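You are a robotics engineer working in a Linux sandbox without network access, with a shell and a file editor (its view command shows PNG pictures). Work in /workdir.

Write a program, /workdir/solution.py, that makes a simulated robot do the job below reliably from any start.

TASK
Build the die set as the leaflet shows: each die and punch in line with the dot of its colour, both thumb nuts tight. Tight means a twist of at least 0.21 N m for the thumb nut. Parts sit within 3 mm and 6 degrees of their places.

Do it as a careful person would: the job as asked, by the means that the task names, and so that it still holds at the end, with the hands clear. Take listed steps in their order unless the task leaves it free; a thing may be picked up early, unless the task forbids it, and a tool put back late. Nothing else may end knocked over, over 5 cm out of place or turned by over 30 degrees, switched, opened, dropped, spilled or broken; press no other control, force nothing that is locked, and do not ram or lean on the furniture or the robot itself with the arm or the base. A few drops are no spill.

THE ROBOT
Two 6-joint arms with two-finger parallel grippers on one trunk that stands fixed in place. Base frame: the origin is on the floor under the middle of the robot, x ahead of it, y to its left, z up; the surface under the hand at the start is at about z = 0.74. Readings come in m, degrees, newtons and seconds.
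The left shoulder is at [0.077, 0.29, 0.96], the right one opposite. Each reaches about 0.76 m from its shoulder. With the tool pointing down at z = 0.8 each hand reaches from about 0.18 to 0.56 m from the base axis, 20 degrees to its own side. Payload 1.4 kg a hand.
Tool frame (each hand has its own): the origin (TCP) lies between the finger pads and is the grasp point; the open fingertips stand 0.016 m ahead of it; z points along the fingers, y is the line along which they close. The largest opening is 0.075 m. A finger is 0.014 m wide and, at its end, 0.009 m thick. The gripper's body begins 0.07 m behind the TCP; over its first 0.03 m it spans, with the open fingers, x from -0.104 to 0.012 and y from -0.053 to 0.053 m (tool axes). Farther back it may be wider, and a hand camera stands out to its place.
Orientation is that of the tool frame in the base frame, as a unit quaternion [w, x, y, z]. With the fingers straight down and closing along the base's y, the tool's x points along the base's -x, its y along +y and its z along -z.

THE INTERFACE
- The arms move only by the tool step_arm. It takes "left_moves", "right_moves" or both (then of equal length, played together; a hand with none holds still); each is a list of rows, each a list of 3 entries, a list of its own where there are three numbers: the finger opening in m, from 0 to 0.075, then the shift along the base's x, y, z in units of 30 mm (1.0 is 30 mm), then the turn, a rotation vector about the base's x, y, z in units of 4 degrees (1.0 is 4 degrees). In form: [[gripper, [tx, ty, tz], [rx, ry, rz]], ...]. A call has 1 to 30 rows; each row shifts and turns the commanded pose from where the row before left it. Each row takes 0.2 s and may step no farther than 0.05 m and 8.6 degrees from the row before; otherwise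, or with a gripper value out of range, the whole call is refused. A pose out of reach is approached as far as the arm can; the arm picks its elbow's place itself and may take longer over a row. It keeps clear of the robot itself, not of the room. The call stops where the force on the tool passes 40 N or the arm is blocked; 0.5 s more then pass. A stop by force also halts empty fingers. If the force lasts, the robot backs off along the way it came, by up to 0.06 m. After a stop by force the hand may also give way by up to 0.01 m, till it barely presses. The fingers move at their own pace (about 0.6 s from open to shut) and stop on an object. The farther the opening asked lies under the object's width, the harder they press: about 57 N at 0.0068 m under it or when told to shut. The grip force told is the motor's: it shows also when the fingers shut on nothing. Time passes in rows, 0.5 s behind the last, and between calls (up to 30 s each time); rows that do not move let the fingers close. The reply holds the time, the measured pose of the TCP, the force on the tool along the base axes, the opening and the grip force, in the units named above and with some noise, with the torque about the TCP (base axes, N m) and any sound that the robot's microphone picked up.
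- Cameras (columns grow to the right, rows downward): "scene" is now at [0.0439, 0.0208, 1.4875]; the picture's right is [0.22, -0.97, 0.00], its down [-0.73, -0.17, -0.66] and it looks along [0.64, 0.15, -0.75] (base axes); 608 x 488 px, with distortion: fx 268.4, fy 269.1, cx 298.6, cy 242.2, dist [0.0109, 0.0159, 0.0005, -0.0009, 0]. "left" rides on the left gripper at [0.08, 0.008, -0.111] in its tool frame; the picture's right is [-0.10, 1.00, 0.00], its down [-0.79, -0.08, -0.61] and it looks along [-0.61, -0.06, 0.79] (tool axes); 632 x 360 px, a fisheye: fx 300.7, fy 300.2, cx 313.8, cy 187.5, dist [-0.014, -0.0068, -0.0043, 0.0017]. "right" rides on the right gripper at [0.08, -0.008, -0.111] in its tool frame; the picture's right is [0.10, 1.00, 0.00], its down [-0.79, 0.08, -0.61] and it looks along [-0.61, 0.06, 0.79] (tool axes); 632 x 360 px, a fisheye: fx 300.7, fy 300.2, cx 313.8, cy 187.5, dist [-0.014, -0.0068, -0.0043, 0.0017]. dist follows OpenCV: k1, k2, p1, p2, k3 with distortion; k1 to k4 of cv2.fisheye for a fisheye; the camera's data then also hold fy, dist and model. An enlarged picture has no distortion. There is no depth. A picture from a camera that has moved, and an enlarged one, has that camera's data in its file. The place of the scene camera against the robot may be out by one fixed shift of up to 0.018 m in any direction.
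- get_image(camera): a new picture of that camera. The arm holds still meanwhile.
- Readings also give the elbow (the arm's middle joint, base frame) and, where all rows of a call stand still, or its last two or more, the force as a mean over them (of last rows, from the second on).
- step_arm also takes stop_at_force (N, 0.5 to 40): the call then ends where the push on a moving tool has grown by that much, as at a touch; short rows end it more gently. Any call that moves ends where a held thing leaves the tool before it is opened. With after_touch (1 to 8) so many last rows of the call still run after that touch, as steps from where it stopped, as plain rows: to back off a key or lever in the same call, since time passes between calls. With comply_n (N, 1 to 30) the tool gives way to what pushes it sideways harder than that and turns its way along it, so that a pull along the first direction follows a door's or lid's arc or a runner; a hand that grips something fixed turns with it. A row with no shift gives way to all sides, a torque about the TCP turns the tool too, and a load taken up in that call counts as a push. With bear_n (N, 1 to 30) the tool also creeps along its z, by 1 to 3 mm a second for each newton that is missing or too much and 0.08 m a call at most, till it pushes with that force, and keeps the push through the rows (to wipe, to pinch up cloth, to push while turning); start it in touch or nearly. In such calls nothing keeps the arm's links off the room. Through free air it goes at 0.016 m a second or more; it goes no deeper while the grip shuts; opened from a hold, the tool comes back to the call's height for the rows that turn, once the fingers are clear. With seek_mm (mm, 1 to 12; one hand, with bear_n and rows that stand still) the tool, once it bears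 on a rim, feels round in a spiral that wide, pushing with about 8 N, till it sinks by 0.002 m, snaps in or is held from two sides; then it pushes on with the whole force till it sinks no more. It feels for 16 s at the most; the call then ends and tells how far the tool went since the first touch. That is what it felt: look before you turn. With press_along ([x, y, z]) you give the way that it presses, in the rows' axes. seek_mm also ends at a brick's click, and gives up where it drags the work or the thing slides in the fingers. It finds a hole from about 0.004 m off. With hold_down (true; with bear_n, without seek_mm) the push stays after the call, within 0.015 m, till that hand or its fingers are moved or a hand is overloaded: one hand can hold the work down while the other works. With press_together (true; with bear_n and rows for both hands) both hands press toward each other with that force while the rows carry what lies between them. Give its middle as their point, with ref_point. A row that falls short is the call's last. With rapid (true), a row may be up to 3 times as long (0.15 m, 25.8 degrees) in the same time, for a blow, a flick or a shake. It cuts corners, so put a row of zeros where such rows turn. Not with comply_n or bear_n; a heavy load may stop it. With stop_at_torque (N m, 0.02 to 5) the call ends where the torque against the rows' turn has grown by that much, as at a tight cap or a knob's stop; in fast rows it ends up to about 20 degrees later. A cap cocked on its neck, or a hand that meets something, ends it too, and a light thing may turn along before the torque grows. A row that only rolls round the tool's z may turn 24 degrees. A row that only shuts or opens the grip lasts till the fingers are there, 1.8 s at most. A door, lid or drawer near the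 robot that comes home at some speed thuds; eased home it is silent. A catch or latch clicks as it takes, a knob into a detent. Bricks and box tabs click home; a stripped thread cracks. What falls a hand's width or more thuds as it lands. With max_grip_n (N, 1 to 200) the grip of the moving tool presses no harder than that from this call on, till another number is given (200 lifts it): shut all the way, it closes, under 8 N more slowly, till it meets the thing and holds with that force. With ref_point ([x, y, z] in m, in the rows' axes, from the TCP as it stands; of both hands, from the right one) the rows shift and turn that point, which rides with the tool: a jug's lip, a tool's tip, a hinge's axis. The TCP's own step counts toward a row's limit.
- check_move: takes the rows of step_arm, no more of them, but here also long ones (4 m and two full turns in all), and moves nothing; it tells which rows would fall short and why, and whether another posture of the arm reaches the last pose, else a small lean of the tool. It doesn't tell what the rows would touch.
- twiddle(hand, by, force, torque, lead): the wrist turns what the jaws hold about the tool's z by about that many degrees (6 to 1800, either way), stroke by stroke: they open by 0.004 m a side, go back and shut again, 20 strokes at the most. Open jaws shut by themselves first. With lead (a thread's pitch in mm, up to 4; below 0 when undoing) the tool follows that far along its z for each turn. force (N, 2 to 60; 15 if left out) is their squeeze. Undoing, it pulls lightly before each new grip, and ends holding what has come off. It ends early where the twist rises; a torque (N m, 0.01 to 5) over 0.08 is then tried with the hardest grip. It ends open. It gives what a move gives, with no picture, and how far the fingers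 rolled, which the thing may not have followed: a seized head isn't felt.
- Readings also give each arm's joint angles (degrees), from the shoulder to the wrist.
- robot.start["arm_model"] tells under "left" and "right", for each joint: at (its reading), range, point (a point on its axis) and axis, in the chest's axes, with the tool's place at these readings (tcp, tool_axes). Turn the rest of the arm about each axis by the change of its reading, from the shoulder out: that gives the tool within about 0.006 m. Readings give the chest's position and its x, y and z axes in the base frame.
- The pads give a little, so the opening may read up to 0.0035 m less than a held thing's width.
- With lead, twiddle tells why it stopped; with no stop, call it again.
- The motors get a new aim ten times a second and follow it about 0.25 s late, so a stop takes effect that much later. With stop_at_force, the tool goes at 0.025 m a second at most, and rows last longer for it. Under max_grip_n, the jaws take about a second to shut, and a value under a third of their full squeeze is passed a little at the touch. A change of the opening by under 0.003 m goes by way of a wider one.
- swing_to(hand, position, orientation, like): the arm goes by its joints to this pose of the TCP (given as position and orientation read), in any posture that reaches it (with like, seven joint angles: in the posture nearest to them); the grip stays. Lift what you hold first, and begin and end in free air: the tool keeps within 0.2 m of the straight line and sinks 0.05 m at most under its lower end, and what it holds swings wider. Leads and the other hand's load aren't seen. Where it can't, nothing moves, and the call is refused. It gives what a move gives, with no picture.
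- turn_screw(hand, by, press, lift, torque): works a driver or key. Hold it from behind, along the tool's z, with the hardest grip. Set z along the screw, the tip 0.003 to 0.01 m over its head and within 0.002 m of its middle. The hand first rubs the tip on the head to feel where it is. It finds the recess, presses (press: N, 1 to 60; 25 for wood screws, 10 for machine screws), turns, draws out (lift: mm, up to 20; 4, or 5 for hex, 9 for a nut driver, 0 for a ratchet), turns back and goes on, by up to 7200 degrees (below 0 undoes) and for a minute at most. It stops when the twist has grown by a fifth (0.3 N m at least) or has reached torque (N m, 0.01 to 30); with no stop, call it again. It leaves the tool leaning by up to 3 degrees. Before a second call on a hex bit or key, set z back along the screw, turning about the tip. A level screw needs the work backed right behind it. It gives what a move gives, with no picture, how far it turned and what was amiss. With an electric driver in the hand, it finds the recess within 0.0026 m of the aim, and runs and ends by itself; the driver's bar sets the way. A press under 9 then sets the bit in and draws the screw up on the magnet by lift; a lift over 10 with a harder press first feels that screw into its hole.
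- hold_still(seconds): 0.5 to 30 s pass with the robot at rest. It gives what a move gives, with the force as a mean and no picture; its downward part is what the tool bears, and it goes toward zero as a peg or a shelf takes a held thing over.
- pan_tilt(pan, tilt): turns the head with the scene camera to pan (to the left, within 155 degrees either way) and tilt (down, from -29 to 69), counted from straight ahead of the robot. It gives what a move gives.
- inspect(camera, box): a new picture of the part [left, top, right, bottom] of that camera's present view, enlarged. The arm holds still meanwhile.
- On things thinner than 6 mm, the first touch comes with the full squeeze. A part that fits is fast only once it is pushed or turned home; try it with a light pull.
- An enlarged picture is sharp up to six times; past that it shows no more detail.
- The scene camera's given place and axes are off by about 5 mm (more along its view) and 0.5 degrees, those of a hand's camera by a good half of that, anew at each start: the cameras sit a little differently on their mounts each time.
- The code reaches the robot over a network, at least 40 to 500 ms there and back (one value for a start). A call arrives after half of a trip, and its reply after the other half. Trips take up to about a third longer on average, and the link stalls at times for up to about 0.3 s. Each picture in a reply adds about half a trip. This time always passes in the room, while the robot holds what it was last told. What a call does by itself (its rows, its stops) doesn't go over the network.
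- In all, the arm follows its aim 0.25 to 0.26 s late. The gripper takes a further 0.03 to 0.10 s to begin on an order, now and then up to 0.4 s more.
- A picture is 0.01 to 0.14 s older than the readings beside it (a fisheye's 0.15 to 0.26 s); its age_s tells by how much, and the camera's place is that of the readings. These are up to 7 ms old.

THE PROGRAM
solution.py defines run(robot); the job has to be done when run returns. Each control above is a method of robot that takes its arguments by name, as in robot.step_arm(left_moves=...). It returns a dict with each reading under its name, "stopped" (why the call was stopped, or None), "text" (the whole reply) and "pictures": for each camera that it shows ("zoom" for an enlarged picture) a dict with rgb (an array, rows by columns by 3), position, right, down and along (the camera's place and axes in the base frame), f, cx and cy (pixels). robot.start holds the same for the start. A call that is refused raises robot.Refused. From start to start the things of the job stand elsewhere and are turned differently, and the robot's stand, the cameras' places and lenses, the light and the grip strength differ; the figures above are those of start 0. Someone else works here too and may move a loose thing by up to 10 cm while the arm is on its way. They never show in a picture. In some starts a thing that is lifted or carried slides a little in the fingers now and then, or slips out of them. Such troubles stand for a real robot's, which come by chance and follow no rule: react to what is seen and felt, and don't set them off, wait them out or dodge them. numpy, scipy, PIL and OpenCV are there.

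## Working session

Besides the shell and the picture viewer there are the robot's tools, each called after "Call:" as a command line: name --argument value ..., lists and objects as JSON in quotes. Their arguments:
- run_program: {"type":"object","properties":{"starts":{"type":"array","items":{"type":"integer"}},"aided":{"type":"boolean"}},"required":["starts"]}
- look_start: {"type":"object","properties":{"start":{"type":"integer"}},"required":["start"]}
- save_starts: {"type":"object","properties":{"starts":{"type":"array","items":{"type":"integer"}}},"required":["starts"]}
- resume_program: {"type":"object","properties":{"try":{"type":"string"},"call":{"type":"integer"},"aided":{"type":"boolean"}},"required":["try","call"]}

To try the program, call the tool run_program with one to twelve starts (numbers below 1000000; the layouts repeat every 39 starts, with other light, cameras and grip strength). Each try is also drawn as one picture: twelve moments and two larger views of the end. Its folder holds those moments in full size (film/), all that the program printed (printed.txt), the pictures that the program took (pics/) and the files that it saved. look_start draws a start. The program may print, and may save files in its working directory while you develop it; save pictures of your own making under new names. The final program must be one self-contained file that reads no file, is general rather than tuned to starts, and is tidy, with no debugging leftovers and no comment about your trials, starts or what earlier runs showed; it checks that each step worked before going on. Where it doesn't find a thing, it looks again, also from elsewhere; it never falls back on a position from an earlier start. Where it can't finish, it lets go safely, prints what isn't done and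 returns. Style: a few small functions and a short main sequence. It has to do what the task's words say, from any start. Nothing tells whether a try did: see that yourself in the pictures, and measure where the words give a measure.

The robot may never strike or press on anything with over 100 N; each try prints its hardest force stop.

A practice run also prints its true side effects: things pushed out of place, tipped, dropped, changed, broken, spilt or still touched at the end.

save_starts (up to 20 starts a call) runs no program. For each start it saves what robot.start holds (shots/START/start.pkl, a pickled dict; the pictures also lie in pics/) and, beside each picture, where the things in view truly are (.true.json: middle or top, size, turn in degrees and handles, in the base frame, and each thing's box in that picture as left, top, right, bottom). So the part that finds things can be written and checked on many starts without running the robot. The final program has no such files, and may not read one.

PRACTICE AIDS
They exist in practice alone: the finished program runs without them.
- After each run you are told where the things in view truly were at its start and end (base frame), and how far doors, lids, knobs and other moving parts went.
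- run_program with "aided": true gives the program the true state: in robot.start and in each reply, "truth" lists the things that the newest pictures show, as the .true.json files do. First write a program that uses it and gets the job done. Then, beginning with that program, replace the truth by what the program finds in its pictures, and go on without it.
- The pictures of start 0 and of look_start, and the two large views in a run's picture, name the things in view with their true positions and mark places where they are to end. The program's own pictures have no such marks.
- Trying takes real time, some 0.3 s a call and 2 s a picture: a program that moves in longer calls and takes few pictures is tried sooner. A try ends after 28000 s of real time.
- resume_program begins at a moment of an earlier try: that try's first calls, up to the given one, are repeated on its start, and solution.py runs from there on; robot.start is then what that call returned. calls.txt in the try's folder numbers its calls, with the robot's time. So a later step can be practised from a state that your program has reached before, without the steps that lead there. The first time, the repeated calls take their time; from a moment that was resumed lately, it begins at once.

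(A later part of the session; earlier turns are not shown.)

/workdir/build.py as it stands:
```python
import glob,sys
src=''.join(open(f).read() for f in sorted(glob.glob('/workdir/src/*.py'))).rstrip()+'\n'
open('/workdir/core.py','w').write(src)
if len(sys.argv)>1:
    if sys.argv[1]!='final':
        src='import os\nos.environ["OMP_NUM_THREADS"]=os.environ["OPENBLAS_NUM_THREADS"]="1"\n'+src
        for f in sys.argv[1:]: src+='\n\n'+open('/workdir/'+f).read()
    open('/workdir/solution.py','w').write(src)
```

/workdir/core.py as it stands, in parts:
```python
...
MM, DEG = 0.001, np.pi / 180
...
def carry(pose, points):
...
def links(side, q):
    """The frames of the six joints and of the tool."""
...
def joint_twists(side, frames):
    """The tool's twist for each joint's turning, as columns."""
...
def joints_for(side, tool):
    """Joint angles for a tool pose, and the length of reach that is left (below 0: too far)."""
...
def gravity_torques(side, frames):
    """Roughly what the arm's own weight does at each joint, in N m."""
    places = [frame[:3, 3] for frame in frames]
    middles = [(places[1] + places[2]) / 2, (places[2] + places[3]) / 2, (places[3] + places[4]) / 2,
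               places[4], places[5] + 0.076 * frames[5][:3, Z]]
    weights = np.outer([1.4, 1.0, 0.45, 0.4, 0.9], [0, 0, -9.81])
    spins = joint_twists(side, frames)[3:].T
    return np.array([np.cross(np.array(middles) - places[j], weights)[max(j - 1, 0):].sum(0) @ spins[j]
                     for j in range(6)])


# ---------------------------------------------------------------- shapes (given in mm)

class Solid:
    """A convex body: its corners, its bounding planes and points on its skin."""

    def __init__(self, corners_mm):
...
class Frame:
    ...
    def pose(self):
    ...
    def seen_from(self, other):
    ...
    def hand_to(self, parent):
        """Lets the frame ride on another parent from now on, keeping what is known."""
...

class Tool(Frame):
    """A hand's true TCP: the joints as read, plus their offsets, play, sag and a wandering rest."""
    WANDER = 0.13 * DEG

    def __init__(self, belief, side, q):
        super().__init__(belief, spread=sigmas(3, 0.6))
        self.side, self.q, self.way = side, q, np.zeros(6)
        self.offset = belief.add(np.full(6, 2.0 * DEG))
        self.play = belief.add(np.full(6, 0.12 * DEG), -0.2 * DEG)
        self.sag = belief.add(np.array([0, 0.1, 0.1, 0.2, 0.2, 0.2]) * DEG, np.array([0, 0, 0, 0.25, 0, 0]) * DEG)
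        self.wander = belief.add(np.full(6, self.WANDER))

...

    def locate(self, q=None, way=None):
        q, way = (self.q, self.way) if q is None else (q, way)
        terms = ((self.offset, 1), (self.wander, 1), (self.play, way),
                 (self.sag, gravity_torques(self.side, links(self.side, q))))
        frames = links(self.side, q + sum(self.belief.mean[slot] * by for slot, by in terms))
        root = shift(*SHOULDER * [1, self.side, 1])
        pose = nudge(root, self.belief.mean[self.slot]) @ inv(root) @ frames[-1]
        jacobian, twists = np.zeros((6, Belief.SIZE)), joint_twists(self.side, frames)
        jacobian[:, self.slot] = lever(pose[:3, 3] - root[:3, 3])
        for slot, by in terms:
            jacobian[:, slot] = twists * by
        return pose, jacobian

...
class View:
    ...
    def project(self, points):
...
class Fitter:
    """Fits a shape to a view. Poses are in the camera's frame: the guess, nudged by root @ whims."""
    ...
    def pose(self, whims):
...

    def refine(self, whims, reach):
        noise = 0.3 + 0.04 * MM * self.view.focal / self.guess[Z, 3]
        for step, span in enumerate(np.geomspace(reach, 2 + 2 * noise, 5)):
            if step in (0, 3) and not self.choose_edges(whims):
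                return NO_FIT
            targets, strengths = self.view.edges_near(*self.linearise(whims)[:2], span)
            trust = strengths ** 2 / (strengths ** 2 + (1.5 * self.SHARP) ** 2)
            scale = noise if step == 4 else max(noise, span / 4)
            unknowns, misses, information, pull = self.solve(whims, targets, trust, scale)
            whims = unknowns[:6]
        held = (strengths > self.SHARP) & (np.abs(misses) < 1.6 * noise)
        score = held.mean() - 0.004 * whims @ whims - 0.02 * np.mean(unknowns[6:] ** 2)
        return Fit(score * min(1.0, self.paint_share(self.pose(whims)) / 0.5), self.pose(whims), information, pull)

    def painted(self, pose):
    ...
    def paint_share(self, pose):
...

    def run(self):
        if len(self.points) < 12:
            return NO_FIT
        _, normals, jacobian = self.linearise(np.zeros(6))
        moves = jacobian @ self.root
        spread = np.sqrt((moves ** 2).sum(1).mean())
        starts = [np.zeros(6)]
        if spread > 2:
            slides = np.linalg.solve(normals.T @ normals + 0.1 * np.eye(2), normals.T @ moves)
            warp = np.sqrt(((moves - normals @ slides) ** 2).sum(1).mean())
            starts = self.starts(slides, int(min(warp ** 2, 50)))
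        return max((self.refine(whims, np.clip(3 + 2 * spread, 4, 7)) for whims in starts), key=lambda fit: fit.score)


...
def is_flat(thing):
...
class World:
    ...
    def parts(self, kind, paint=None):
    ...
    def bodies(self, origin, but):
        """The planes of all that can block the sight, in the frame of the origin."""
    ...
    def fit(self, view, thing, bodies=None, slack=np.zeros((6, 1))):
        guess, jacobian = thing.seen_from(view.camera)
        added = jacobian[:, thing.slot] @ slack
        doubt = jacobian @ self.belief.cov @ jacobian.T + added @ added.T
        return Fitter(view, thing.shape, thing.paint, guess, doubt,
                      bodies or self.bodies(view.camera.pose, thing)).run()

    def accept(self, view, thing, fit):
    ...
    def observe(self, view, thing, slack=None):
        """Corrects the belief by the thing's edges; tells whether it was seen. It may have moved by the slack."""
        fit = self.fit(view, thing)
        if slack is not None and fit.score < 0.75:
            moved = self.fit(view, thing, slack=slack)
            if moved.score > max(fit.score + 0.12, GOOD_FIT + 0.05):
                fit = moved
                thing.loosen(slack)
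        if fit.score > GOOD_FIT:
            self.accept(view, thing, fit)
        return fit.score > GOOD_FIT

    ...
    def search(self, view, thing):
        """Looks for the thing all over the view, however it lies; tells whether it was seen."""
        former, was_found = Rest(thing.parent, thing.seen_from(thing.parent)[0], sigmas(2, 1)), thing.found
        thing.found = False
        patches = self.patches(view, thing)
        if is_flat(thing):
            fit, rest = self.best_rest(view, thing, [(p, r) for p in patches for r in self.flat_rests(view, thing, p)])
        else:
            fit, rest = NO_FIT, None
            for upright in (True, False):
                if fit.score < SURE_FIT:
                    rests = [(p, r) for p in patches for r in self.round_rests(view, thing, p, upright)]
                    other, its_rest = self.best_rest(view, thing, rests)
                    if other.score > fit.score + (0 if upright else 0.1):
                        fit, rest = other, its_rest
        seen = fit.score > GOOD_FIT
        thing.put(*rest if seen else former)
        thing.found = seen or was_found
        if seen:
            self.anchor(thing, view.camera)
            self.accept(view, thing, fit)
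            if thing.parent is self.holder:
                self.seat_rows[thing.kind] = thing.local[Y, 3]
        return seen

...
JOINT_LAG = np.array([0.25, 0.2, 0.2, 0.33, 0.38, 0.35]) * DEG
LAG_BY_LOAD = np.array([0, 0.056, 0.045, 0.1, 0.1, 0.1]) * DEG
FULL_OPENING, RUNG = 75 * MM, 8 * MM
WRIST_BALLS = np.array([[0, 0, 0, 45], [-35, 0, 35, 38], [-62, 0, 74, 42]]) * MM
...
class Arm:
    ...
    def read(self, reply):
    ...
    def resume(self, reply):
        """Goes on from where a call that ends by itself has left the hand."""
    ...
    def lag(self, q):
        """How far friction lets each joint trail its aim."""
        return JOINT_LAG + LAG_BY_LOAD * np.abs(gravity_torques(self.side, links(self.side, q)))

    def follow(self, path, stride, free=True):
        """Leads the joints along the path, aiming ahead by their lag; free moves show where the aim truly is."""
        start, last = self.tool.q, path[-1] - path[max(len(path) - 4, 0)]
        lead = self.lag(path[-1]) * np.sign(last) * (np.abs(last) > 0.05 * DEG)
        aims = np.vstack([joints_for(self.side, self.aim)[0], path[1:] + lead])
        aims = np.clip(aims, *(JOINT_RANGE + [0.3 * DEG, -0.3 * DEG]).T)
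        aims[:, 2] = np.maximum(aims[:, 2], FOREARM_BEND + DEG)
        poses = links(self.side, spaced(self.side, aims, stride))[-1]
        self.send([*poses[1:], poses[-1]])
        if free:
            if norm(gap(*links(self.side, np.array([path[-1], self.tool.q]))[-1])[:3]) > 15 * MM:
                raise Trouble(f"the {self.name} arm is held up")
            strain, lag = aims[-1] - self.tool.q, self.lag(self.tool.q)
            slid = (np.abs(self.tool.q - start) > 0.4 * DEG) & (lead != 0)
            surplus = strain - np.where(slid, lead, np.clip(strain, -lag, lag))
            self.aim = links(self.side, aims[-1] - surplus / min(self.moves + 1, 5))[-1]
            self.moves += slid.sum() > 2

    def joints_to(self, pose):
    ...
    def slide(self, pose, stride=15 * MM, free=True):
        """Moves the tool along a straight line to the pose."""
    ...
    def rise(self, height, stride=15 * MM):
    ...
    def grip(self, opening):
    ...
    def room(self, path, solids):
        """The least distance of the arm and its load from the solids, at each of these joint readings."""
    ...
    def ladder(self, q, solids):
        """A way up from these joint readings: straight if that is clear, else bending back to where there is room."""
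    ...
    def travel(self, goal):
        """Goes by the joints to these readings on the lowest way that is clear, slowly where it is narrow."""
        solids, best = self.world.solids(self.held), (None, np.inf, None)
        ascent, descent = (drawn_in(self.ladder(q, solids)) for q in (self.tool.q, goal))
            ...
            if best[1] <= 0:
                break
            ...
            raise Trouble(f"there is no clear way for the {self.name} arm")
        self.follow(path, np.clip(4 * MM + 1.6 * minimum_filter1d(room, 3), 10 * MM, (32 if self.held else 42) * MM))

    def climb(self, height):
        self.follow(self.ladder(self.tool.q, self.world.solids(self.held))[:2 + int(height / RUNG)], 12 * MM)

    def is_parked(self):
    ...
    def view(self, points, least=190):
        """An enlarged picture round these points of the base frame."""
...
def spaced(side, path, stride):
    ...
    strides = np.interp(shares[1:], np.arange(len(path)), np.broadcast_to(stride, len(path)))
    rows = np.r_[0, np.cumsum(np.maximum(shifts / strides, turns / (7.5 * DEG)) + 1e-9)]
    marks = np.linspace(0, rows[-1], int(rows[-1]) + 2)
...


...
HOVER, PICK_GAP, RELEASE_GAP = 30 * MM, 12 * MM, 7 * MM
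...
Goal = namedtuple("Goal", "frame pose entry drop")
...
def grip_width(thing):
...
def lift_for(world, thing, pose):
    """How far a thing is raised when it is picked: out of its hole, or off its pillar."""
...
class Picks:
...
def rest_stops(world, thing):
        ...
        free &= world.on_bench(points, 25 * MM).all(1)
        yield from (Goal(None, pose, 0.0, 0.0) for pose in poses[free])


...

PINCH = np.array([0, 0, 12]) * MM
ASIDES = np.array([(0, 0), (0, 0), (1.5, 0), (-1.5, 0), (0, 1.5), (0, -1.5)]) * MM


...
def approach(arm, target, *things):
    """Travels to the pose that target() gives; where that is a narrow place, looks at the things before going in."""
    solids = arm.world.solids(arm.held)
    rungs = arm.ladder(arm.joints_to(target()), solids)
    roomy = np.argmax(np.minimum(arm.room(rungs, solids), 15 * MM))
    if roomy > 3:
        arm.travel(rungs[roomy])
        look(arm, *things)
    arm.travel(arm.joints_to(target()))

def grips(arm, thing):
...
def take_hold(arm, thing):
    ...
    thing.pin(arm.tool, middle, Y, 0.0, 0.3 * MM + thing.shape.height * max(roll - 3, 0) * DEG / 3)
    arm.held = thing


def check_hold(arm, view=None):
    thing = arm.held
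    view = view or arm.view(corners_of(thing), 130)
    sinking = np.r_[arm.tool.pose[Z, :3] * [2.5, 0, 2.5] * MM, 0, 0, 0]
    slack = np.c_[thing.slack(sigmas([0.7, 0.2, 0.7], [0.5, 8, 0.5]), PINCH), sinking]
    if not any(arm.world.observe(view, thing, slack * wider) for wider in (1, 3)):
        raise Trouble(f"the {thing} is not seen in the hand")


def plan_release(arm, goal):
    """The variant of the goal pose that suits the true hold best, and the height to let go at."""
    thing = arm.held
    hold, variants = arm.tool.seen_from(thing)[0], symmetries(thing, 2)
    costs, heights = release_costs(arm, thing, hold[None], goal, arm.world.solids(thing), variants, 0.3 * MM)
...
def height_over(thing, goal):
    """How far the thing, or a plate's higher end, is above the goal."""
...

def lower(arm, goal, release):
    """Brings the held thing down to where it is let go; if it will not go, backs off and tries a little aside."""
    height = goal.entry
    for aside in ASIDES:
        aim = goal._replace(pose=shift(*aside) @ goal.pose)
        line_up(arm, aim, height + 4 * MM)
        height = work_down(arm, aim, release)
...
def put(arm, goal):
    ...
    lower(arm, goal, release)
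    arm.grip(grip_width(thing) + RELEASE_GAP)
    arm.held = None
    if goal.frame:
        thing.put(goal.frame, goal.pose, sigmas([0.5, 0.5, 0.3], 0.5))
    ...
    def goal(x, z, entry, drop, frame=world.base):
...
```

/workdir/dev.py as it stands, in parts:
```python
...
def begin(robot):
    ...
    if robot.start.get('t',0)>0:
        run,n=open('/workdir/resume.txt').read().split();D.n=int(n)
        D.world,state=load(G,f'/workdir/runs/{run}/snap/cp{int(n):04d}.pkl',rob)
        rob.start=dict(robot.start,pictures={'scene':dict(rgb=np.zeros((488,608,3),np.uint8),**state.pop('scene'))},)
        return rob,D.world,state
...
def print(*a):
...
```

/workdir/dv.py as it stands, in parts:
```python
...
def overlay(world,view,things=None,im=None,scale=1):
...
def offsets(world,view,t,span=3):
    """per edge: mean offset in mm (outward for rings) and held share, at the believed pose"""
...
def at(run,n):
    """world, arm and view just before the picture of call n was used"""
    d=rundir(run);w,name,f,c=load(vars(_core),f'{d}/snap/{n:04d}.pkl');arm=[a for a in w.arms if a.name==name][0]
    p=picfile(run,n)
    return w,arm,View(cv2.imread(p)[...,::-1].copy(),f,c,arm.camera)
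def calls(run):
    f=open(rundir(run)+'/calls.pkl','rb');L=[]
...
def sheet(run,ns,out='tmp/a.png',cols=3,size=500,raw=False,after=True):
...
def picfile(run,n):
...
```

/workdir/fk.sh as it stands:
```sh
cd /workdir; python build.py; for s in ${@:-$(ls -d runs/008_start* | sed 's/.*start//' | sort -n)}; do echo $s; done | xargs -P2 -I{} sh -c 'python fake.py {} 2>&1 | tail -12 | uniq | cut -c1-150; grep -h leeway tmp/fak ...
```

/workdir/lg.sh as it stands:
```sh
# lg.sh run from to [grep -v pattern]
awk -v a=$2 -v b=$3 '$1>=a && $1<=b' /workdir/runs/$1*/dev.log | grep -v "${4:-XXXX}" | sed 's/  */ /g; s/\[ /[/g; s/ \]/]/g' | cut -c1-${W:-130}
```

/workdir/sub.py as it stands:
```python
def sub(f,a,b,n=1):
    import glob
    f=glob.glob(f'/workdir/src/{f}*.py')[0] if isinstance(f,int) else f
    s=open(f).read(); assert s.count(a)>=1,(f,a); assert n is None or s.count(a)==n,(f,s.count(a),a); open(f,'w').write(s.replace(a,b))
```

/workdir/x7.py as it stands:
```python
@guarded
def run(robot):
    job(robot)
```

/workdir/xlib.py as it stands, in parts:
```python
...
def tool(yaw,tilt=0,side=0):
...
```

```bash
cd /workdir && python - <<'E'
from dv import *
for run,ns in (('027_start3',(320,321,349)),('027_start13',(482,483,510,545))):
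    C={c[0]:c for c in calls(run)}
    for n in ns: print(run,n,[a['centre'] for a in C[n][3].get('truth',()) if 'spring' in a['name']])
for run,n in (('027_start3',73),('027_start9',83)):
    w,arm,v=at(run,n);t=arm.held;T=t.seen_from(v.camera)[0];F=Fitter(v,t.shape,t.paint,T,np.zeros((6,6)),w.bodies(v.camera.pose,t))
    px=v.project(carry(T,F.painted(T))).round().astype(int);print(len(px),F.paint_share(T),[np.percentile(c[px[:,1],px[:,0]],[10,30,50,90]) for c in v.hsv])
ims=[]
for run,n in (('027_start3',321),('027_start13',483),('027_start13',510)):
    sheet(run,[n],cols=1,size=500);ims.append(cv2.imread('tmp/a.png'))
cv2.imwrite('tmp/a.png',np.hstack(ims))
E
W=140 bash lg.sh 027_start3 313 321 'holder\|punch pl\|top pl'
```

```text
027_start3 320 [[0.284, 0.057, 0.756], [0.293, 0.33, 0.804]]
027_start3 321 [[0.284, 0.057, 0.756], [0.293, 0.33, 0.804]]
027_start3 349 [[0.284, 0.057, 0.756], [0.292, 0.33, 0.804]]
027_start13 482 [[0.498, 0.122, 0.804], [0.484, 0.247, 0.804]]
027_start13 483 [[0.498, 0.122, 0.804], [0.484, 0.247, 0.804]]
027_start13 510 [[0.498, 0.122, 0.804], [0.484, 0.246, 0.804]]
027_start13 545 [[0.498, 0.122, 0.804], [0.484, 0.246, 0.804]]
61 0.29508196721311475 [array([ 44.969,  46.61 ,  48.33 , 208.688]), array([0.12 , 0.176, 0.335, 0.76 ]), array([0.2  , 0.287, 0.33 , 0.441])]
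62 0.25806451612903225 [array([41.006, 43.268, 44.719, 53.861]), array([0.107, 0.368, 0.494, 0.738]), array([0.192, 0.242, 0.277, 0.407])]
 313 420.5 slide 18.0 miss [-0.3 -0.2 -0.8 -0. -0.4 -0.1] F [0.4, 0.3, 1.6]
 314 420.5 see purple spring 0.66/0.68 d [0. -0. 0. 0. 0. -0.] sd[0.2 0.1 0.4] f484
 314 420.5 see silver base 0.89 d [0.1 0.2 -0.1 -0. -0. -0.] sd[0.2 0.1 0.3] f484
 314 420.5 see black stripper plate 0.81 d [0. -0. -0. 0. -0. 0.] sd[0.2 0.1 0.3] f484
 314 420.5 over [0.1 -0.1 22.6] entry 80 L0.4
 315 422.8 slide 18.0 miss [-0.4 0.2 -0.7 -0. -0.1 -0.] F [0.0, -0.6, 2.0]
 316 422.8 see purple spring 0.65/0.72 d [-0. -0. 0. -0. 0. 0.] sd[0.2 0.1 0.4] f434
 316 422.8 see silver base 0.87 d [-0. -0.1 0. 0. -0. 0.1] sd[0.2 0.1 0.3] f434
 316 422.8 see black stripper plate 0.81 d [0. -0. -0. -0. -0. -0.] sd[0.2 0.1 0.3] f434
 316 422.8 over [0.1 -0.3 5.4] entry 80 L0.1
 317 424.5 slide 5.9 miss [-0.5 -0.1 -1.1 -0.1 -0.1 -0.1] F [1.4, 0.0, 3.0]
 318 424.5 see purple spring 0.58/0.59 d [-0. -0. 0. -0. -0. 0.] sd[0.2 0.1 0.4] f419
 318 424.5 see silver base 0.89 d [-0.2 0.1 -0.1 -0. -0. -0.] sd[0.2 0.1 0.3] f419
 318 424.5 see black stripper plate 0.84 d [-0. -0. -0. -0. 0. 0.] sd[0.2 0.1 0.3] f419
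 318 424.5 over [0.1 -0.3 0.5] entry 80 L0.1
 319 426.3 grip 28.4 -> 28.7 0.0
 320 428.3 slide 80.0 miss [0.5 0.3 0.2 0. -0.1 0.] F [-0.7, 0.3, -1.5]
 321 428.3 see silver base 0.91 d [0.4 -0.2 -0. 0. 0. -0.] sd[0.2 0.1 0.3] f635
 321 428.3 see purple spring 0.71/0.84 d [0.1 0. -3. 0.1 -1.2 -0.] sd[0.5 0.1 1.2] f635
 321 428.3 result purple spring [-0.1 -0.1 3.] L1.2
 321 428.3 plan cost 2.0 0.4s
 321 428.3 PICK purple spring left tilt 0 roll 0 [-0.2 0.5 34.5]
```

View /workdir/tmp/a.png

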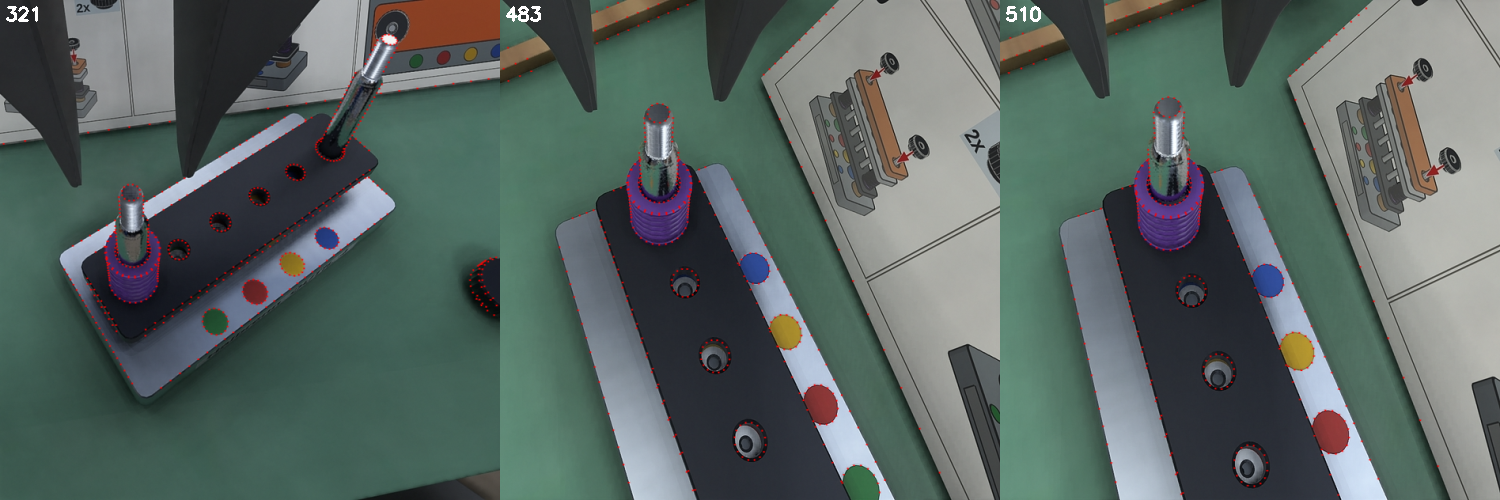

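```bash
cd /workdir && python - <<'E'
from dv import *
ims=[]
for run,n in (('027_start3',321),('027_start3',318),('027_start3',297),('027_start13',452),('027_start13',368)):
    ns=[c[0] for c in calls(run) if c[1]=='inspect'];n=min(ns,key=lambda m:abs(m-n))
    w,arm,v=at(run,n);t=arm.held or min(w.parts('spring'),key=lambda t:norm(t.pose[:2,3]-arm.tool.pose[:2,3]))
    w.observe(v,w.base);print(n,w.observe(v,t),{k:np.round(x,2).tolist() for k,x in offsets(w,v,t).items()})
    px=v.project(carry(t.seen_from(v.camera)[0],t.shape.corners));c=px.mean(0);h=np.ptp(px,axis=0).max()*.62;S=4
    col=[]
    for im in (cv2.resize(v.rgb[...,::-1],None,fx=S,fy=S,interpolation=cv2.INTER_CUBIC),overlay(w,v,[t],scale=S)):
        im=cv2.getRectSubPix(im,(int(2*h*S),)*2,tuple(c*S));col.append((255*(cv2.resize(im,(300,300),interpolation=cv2.INTER_AREA)[::-1,::-1]/255.)**.7).astype(np.uint8))
    ims.append(np.vstack(col))
cv2.imwrite('tmp/a.png',np.hstack(ims))
E
```

```text
321 True {0: [0.15, 1.0, 0.09], 2: [0.34, 1.0, 0.27], 3: [0.15, 1.0, 0.07], 4: [0.03, 1.0, 0.07], 5: [0.24, 1.0, 0.09], 6: [0.28, 1.0, 0.1]}
318 True {0: [-0.18, 1.0, 0.28], 2: [0.12, 1.0, 0.1], 3: [-0.04, 1.0, 0.32], 4: [-0.39, 1.0, 0.07], 5: [-0.04, 1.0, 0.29], 6: [0.17, 1.0, 0.22]}
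298 True {0: [-0.01, 0.79, 0.13], 2: [0.12, 1.0, 0.04], 3: [0.11, 0.92, 0.02], 4: [0.06, 1.0, 0.02], 5: [-0.08, 1.0, 0.09], 6: [-0.02, 1.0, 0.09]}
451 True {0: [0.05, 1.0, 0.07], 2: [0.16, 0.96, 0.05], 3: [0.13, 1.0, 0.02], 4: [-0.05, 1.0, 0.03], 5: [-0.04, 1.0, 0.04], 6: [0.04, 1.0, 0.12]}
368 True {0: [0.08, 1.0, 0.07], 2: [0.19, 1.0, 0.05], 3: [0.09, 0.5, 0.06], 4: [0.13, 1.0, 0.09], 5: [-0.03, 0.8, 0.17], 6: [0.1, 1.0, 0.08]}
```

View /workdir/tmp/a.png

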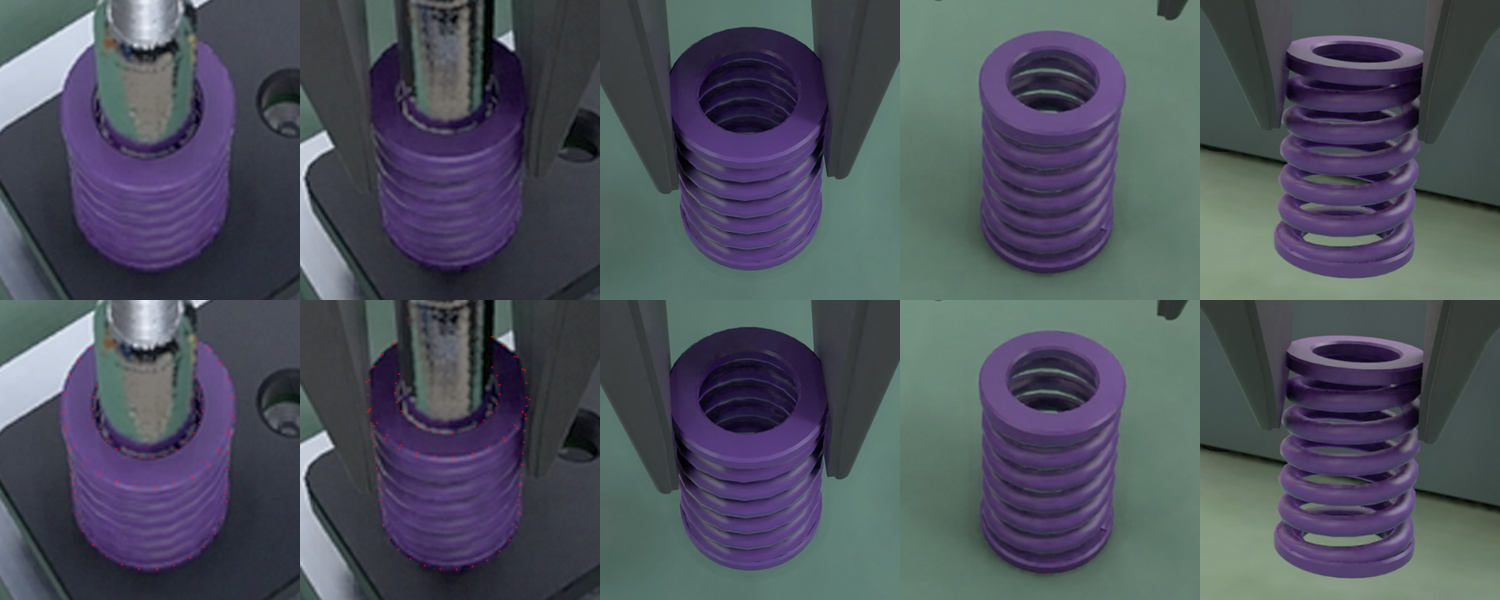

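```bash
cd /workdir && cat runs/027*/dev.log | grep -E 'see .* [0-9.]+/[0-9.]+' | sed 's/  */ /g; s/\[ /[/g; s/ \]/]/g' | awk '{for(i=1;i<=NF;i++) if($i ~ /^-?[0-9.]+\/[0-9.]+$/){split($i,a,"/"); if(a[2]>a[1]+0.115) print}}' | cut -c1-100; echo; cat runs/027*/dev.log | grep MISS | sed 's/  */ /g' | cut -d' ' -f2,4-8 | tr '\n' ';' | cut -c1-1500
```

```text
 37 82.3 see red die 0.20/0.69 d [-0.8 -0.5 0.3 -4.2 0.2 1.6] sd[0.4 0.1 0.6] f1380
 368 619.6 see purple spring 0.57/0.71 d [-0. -1.4 0. -0.4 -0.5 -0.1] sd[0.3 0.1 0.5] f1367
 439 734.0 see purple spring 0.49/0.76 d [0.2 -1.4 -0.2 0. -0.5 -0.2] sd[0.3 0.1 0.6] f1376
 483 800.9 see purple spring 0.72/0.88 d [0.2 -0. -3.5 0.1 -1.5 -0.1] sd[0.4 0.1 1.2] f733
 510 834.8 see purple spring 0.72/0.85 d [0.7 -0. -3.3 0.1 -1.5 0.] sd[0.4 0.1 1.2] f774
 103 149.1 see yellow die 0.58/0.76 d [-0.2 -0. 0.7 -0.2 -0.2 -0.] sd[0.5 0.1 0.8] f393
 109 153.9 see yellow die 0.45/0.63 d [-0.1 -0.3 0.5 0.2 -0.3 -0.] sd[0.7 0.2 0.9] f374
 180 261.4 see blue die 0.70/0.84 d [0. 0.1 0.3 0.1 -0.2 0.1] sd[0.5 0.1 0.9] f360
 261 361.5 see black stripper plate 0.49/0.70 d [-0. 0. -1.6 0.1 0.3 -0.] sd[0.1 0.1 0.3] f539
 321 428.3 see purple spring 0.71/0.84 d [0.1 0. -3. 0.1 -1.2 -0.] sd[0.5 0.1 1.2] f635
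 71 119.8 see yellow die 0.71/0.86 d [-0. -0.1 0.7 0.1 0.5 0.1] sd[0.6 0.2 1.8] f403
 148 235.1 see green die 0.41/0.83 d [-0.2 -0.5 0.9 0.3 0.5 0.3] sd[0.5 0.1 1.6] f378
 158 247.6 see green die 0.63/0.76 d [0.4 0.1 -0.8 0.3 -0.3 0.1] sd[1. 0.2 1.7] f377

25 MISS silver punch plate 0.39;103 MISS yellow die -0.00 d;109 MISS yellow die -0.00/-0.00 d;122 MISS silver holder -0.13 d;124 MISS silver holder 0.00 d;243 MISS silver holder 0.01 d;306 MISS silver punch plate 0.00;308 MISS silver punch plate 0.00;338 MISS silver base 0.00 d;343 MISS silver holder 0.39 d;345 MISS silver holder 0.14 d;348 MISS silver holder 0.34 d;350 MISS silver holder 0.13 d;383 MISS silver punch plate 0.38;417 MISS silver punch plate 0.00;419 MISS silver punch plate 0.00;429 MISS silver holder 0.00 d;478 MISS silver punch plate 0.00;495 MISS silver punch plate 0.33;507 MISS silver punch plate 0.00;73 MISS yellow die 0.38/0.16 d;73 MISS yellow die 0.38/0.38 d;81 MISS yellow die 0.44 d;115 MISS silver holder 0.00 d;117 MISS silver holder 0.22 d;184 MISS orange top plate 0.30;12 MISS orange top plate 0.07;83 MISS yellow die 0.44/0.43 d;83 MISS yellow die 0.44/0.50 d;90 MISS yellow die 0.40 d;94 MISS yellow die 0.39 d;120 MISS silver base 0.26 d;215 MISS silver holder 0.00 d;242 MISS silver base 0.08 d;242 MISS orange top plate 0.00;
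```

```bash
cd /workdir && python - <<'E'
from sub import sub
sub(10,'''                     for j in range(6)])
''','''                     for j in range(6)])


def load_torques(side, frames, weight, place):
    """What a weight at that place in the tool's frame does at each joint."""
    force = np.array([0, 0, -weight])
    return joint_twists(side, frames).T @ np.r_[force, np.cross(frames[-1][:3, :3] @ place, force)]
''')
sub(30,'''        self.side, self.q, self.way = side, q, np.zeros(6)
''','''        self.side, self.q, self.way, self.load = side, q, np.zeros(6), NO_LOAD
''')
sub(30,'''class Tool(Frame):''','''NO_LOAD = (0.0, np.zeros(3))


class Tool(Frame):''')
sub(30,'''    def locate(self, q=None, way=None):
        q, way = (self.q, self.way) if q is None else (q, way)
        terms = ((self.offset, 1), (self.wander, 1), (self.play, way),
                 (self.sag, gravity_torques(self.side, links(self.side, q))))
''','''    def torques(self, q):
        frames = links(self.side, q)
        return gravity_torques(self.side, frames) + load_torques(self.side, frames, *self.load)

    def locate(self, q=None, way=None):
        q, way = (self.q, self.way) if q is None else (q, way)
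        terms = ((self.offset, 1), (self.wander, 1), (self.play, way), (self.sag, self.torques(q)))
''')
sub(60,'''FULL_OPENING, RUNG''','''JOINT_GIVE = 1 / np.array([80, 80, 80, 40, 10, 10])
FULL_OPENING, RUNG''')
sub(60,'''        return JOINT_LAG + LAG_BY_LOAD * np.abs(gravity_torques(self.side, links(self.side, q)))

    def follow(self, path, stride, free=True):
        """Leads the joints along the path, aiming ahead by their lag; free moves show where the aim truly is."""
''','''        return JOINT_LAG + LAG_BY_LOAD * np.abs(self.tool.torques(q))

    def droop(self, q):
        """How far the load draws each joint off its aim."""
        return JOINT_GIVE * load_torques(self.side, links(self.side, q), *self.tool.load)

    def follow(self, path, stride, free=True):
        """Leads the joints along the path, allowing for lag and droop; free moves show where the aim truly is."""
''')
sub(60,'''        aims = np.vstack([joints_for(self.side, self.aim)[0], path[1:] + lead])
''','''        aims = np.array([joints_for(self.side, self.aim)[0]] + [q + lead - self.droop(q) for q in path[1:]])
''')
sub(60,"[-1])[:3]) > 15 * MM:","[-1])[:3]) > 25 * MM:")
sub(60,"strain, lag = aims[-1] - self.tool.q, self.lag(self.tool.q)","strain, lag = aims[-1] + self.droop(path[-1]) - self.tool.q, self.lag(self.tool.q)")
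sub(60,'''        self.follow(path, np.clip(4 * MM + 1.6 * minimum_filter1d(room, 3), 10 * MM, (32 if self.held else 42) * MM))

    def climb(self, height):
        self.follow(self.ladder(self.tool.q, self.world.solids(self.held))[:2 + int(height / RUNG)], 12 * MM)
''','''        to_go = np.linspace(4 * MM * len(path), 0, len(path))
        strides = np.minimum(4 * MM + 1.6 * minimum_filter1d(room, 3), 8 * MM + to_go)
        self.follow(path, np.clip(strides, 10 * MM, (32 if self.held else 42) * MM))

    def way_out(self, q):
        """The rungs up from these joint readings to where there is room."""
        solids = self.world.solids(self.held)
        rungs = self.ladder(q, solids)
        return rungs[:1 + np.argmax(np.minimum(self.room(rungs, solids), 15 * MM))]

    def retreat(self):
        rungs = self.way_out(self.tool.q)
        if len(rungs) > 1:
            self.follow(rungs, 12 * MM)
''')
sub(60,'''    rows = np.r_[0, np.cumsum(np.maximum(shifts / strides, turns / (7.5 * DEG)) + 1e-9)]''',
'''    turns = np.maximum(turns, 0.85 * np.abs(np.diff(fine, axis=0)).max(1))
    rows = np.r_[0, np.cumsum(np.maximum(shifts / strides, turns / (7.5 * DEG)) + 1e-9)]''')
sub(80,'''    solids = arm.world.solids(arm.held)
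    rungs = arm.ladder(arm.joints_to(target()), solids)
    roomy = np.argmax(np.minimum(arm.room(rungs, solids), 15 * MM))
    if roomy > 3:
        arm.travel(rungs[roomy])
''','''    rungs = arm.way_out(arm.joints_to(target()))
    if len(rungs) > 4:
        arm.travel(rungs[-1])
''')
sub(80,'''    arm.held = thing

''','''    arm.held = thing
    if is_flat(thing):
        arm.tool.load = STEEL * thing.shape.solids[0].hull.volume, thing.seen_from(arm.tool)[0][:3, 3]

''')
sub(80,'''PINCH = np.array([0, 0, 12]) * MM
''','''PINCH = np.array([0, 0, 12]) * MM
STEEL = 73e3  # N per cubic metre
''')
sub(80,'''    arm.grip(grip_width(thing) + RELEASE_GAP)
    arm.held = None
''','''    if is_flat(thing):
        pose, arm.tool.load = arm.tool.pose, NO_LOAD
        arm.slide(pose, free=False)
    arm.grip(grip_width(thing) + RELEASE_GAP)
    arm.held = None
''')
sub(80,'''    thing = arm.held
    if thing:
        arm.grip(0.0)
        if grips(arm, thing):
            return arm.climb(lift_for(arm.world, thing, thing.pose))
        thing.hand_to(None)
        thing.found, arm.held = False, None
    if arm.opening == 0:
        arm.grip(min(arm.width + RELEASE_GAP, FULL_OPENING))
    if not arm.is_parked():
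        arm.climb(HOVER)
''','''    thing = arm.held
    if thing:
        arm.grip(0.0)
    if thing and not grips(arm, thing):
        thing.hand_to(None)
        thing.found, arm.held, arm.tool.load = False, None, NO_LOAD
    if arm.opening == 0 and not arm.held:
        arm.grip(min(arm.width + RELEASE_GAP, FULL_OPENING))
    arm.retreat()
''')
sub(70,"Goal(None, pose, 0.0, 0.0)","Goal(None, pose, 0.0, 3 * MM * is_flat(thing))")
sub(50,"fit.score < 0.75","fit.score < 0.68")
sub(50,'''        return Fitter(view, thing.shape, thing.paint, guess, doubt,
                      bodies or self.bodies(view.camera.pose, thing)).run()
''','''        held = isinstance(thing.parent, Tool)
        return Fitter(view, thing.shape, None if held else thing.paint, guess, doubt,
                      bodies or self.bodies(view.camera.pose, thing)).run(0.5 if bodies else 0.3)
''')
sub(40,'''    def refine(self, whims, reach):''','''    def refine(self, whims, reach, paint_wanted):''')
sub(40,"self.paint_share(self.pose(whims)) / 0.5), self.pose(whims), information, pull)","self.paint_share(pose) / paint_wanted), pose, information, pull)")
sub(40,'''        held = (strengths > self.SHARP) & (np.abs(misses) < 1.6 * noise)
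''','''        held, pose = (strengths > self.SHARP) & (np.abs(misses) < 1.6 * noise), self.pose(whims)
''')
sub(40,'''    def run(self):
''','''    def run(self, paint_wanted=0.5):
        """The best fit; it scores less where a smaller share than is wanted shows the paint."""
''')
sub(40,'''        return max((self.refine(whims, np.clip(3 + 2 * spread, 4, 7)) for whims in starts), key=lambda fit: fit.score)''',
'''        fits = [self.refine(whims, np.clip(3 + 2 * spread, 4, 7), paint_wanted) for whims in starts]
        return max(fits, key=lambda fit: fit.score)''')
sub('dev.py',"        rob.start=dict(robot.start","        for a in D.world.arms: vars(a.tool).setdefault('load',NO_LOAD)\n        rob.start=dict(robot.start")
sub('dv.py',"    p=picfile(run,n)\n","    p=picfile(run,n)\n    for a in w.arms: vars(a.tool).setdefault('load',NO_LOAD)\n")
E
rm tmp/w*.pkl; grep -n "climb" src/*; python build.py; timeout 500 bash fk.sh 3 9; grep CHECKPOINT runs/027*/dev.log | awk '{print $1,$NF}' | sed 's/runs.//; s/.dev.log://' | tr '\n' ' '
```

```text
9 calls 519 sim 676s cpu 39s picks 15
246:0.5/13.5 257:0.7/4.2 
3 calls 521 sim 660s cpu 44s picks 16

027_start13 27 027_start13 75 027_start13 133 027_start13 188 027_start13 246 027_start13 282 027_start13 313 027_start13 358 027_start13 426 027_start13 545 027_start3 27 027_start3 51 027_start3 112 027_start3 142 027_start3 189 027_start3 220 027_start3 249 027_start3 286 027_start3 350 027_start3 378 027_start9 27 027_start9 57 027_start9 131 027_start9 161 027_start9 191 027_start9 226 027_start9 294 
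```

```bash
cd /workdir && python - <<'E'
from sub import sub
sub(80,'''    lower(arm, goal, release)
''','''    try:
        lower(arm, goal, release)
    except Trouble:
        arm.rise(max(goal.entry + 15 * MM - height_over(thing, goal), 0))
        raise
''')
sub('dev.py',"run,n=open('/workdir/resume.txt').read().split();D.n=int(n)","run,n=[l.split() for l in open('/workdir/resume.txt') if l.split()[0].split('start')[1]==os.getcwd().split('start')[-1]][0];D.n=int(n)")
E
printf '027_start3 378\n027_start9 294\n027_start13 545\n' > resume.txt; python build.py dev.py x7.py
cat > sm.sh <<'E'
# sm.sh run [from]: one line per pick
grep 'PICK\|PUT\|result\|TROUB\|release\|NUT' /workdir/runs/$1*/dev.log | awk -v a=${2:-0} '$1>=a' | sed 's/  */ /g; s/\[ /[/g; s/ \]/]/g' | awk '/PICK/{s=$0; sub(/.*PICK/,"",s); sub(/\[.*/,"",s); printf "\n%s%s",$1,s} /PUT/{printf "-> %s ",($0~/None/?"bench":($0~/holder/?"holder":"set"))} /release/{printf "rel %s ",$4} /result/{sub(/.*\[/,"["); printf "%s ",$0} /TROUB/{printf "!%s ",$1} /NUT/{printf "\n%s",$0}'; echo
E
```

```text
(no output)
```

Call:
resume_program --try "027_start3" --call 378 --aided true

```text
start 3: the program ran to its end; ended at 840 s after 264 calls; force stops 0; side effects: ds top is still touched; picture: runs/028_start3/film.png
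truly, at the start (base frame, m): die set base middle [0.319, 0.273, 0.804], turned -65.0 degrees; green die middle [0.279, -0.067, 0.752], turned 142.0 degrees; green punch middle [0.39, -0.103, 0.777], turned -100.0 degrees; red die middle [0.353, -0.056, 0.798], turned -100.0 degrees; red punch middle [0.376, -0.182, 0.777], turned -100.0 degrees; yellow die middle [0.333, -0.174, 0.798], turned -100.0 degrees; yellow punch middle [0.396, -0.064, 0.777], turned -100.0 degrees; blue die middle [0.262, -0.213, 0.752], turned -152.0 degrees; blue punch middle [0.383, -0.142, 0.777], turned -100.0 degrees; black stripper plate middle [0.367, 0.618, 0.756], turned -96.0 degrees; silver punch plate middle [0.442, 0.611, 0.757], turned -96.0 degrees; orange top plate middle [0.258, 0.529, 0.752], turned 119.0 degrees; bronze spacer middle [0.275, -0.015, 0.748], turned 86.0 degrees; purple spring middle [0.284, 0.057, 0.756], turned -159.0 degrees; bronze spacer middle [0.258, -0.112, 0.748], turned 165.0 degrees; purple spring middle [0.344, 0.082, 0.756], turned 30.0 degrees
truly, at the end (base frame, m): die set base middle [0.319, 0.273, 0.804], turned -65.0 degrees; green die middle [0.303, 0.307, 0.764], turned -133.0 degrees; green punch middle [0.303, 0.307, 0.811], turned 9.0 degrees; red die middle [0.314, 0.285, 0.764], turned 61.0 degrees; red punch middle [0.313, 0.284, 0.812], turned -101.0 degrees; yellow die middle [0.325, 0.261, 0.772], turned -33.0 degrees; yellow punch middle [0.324, 0.261, 0.812], turned 84.0 degrees; blue die middle [0.335, 0.239, 0.764], turned 94.0 degrees; blue punch middle [0.335, 0.239, 0.812], turned -120.0 degrees; black stripper plate middle [0.319, 0.273, 0.786], turned 115.0 degrees; silver punch plate middle [0.319, 0.273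, 0.827], turned 115.0 degrees; orange top plate middle [0.32, 0.273, 0.89], turned -65.0 degrees; bronze spacer middle [0.346, 0.216, 0.772], turned 147.0 degrees; purple spring middle [0.346, 0.216, 0.807], turned -90.0 degrees; bronze spacer middle [0.292, 0.33, 0.772], turned -88.0 degrees; purple spring middle [0.293, 0.33, 0.805], turned 111.0 degrees
634 the orange top plate does not go in
635 the orange top plate cannot be reached
636 the orange top plate cannot be reached
637 the orange top plate cannot be reached
638 the orange top plate cannot be reached
639 the orange top plate cannot be reached
640 the orange top plate cannot be reached
641 the orange top plate cannot be reached
642 the orange top plate cannot be reached
EXC 642 Trouble('the orange top plate is not in its place')
cpu 54
```

```bash
cd /workdir; bash sm.sh 028
```

```text
378 silver punch plate left tilt 10 roll 0 -> set rel 0.0 [0.4 -0.2 0.4] L0.8 
418 green punch left tilt -10 roll 0 -> set rel 0.0 [0.3 0. 0.1] L0.2 
450 red punch left tilt 28 roll 0 -> set rel 9.0 [0.7 -0. 0.4] L1.0 
488 yellow punch left tilt 0 roll 0 -> set rel 18.0 [-0.1 0.3 0.1] L0.5 
513 blue punch left tilt 20 roll 0 -> set rel 9.0 [0.2 -0.3 0.1] L0.4 
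542 orange top plate left tilt 0 roll 8 -> set rel 0.0 !634 !635 !636 !637 !638 !639 !640 !641 !642 
```

```bash
cd /workdir && wc -l src/* && ls
```

```text
  156 src/10_geometry.py
  161 src/20_shapes.py
  148 src/30_belief.py
  244 src/40_vision.py
  237 src/50_world.py
  278 src/60_arm.py
  210 src/70_plan.py
  329 src/80_job.py
 1763 total
build.py
bundle.py
c1.py
c2.py
core.py
dev.py
devlib.py
dv.py
fake.py
fk.sh
fk_hook.py
g1.py
g2.py
g3.py
j1.py
j10.py
j2.py
j3.py
j4.py
j5.py
j6.py
j7.py
j8.py
j9.py
k1.py
k2.py
kin.py
l1.py
lg.sh
mont.py
pics
resume.txt
runs
s1.py
s2.py
shots
sm.sh
solution.py
src
start0
sub.py
t1.py
t2.py
t3.py
t_base.py
t_die.py
t_load.py
t_mask.py
t_p13.py
t_plan.py
t_rest.py
t_survey.py
t_way.py
t_why.py
tmp
tp.sh
vlib.py
x1.py
x10.py
x11.py
x12.py
x2.py
x3.py
x3h.py
x4.py
x5.py
x6.py
x7.py
x8.py
x9.py
xlib.py
```

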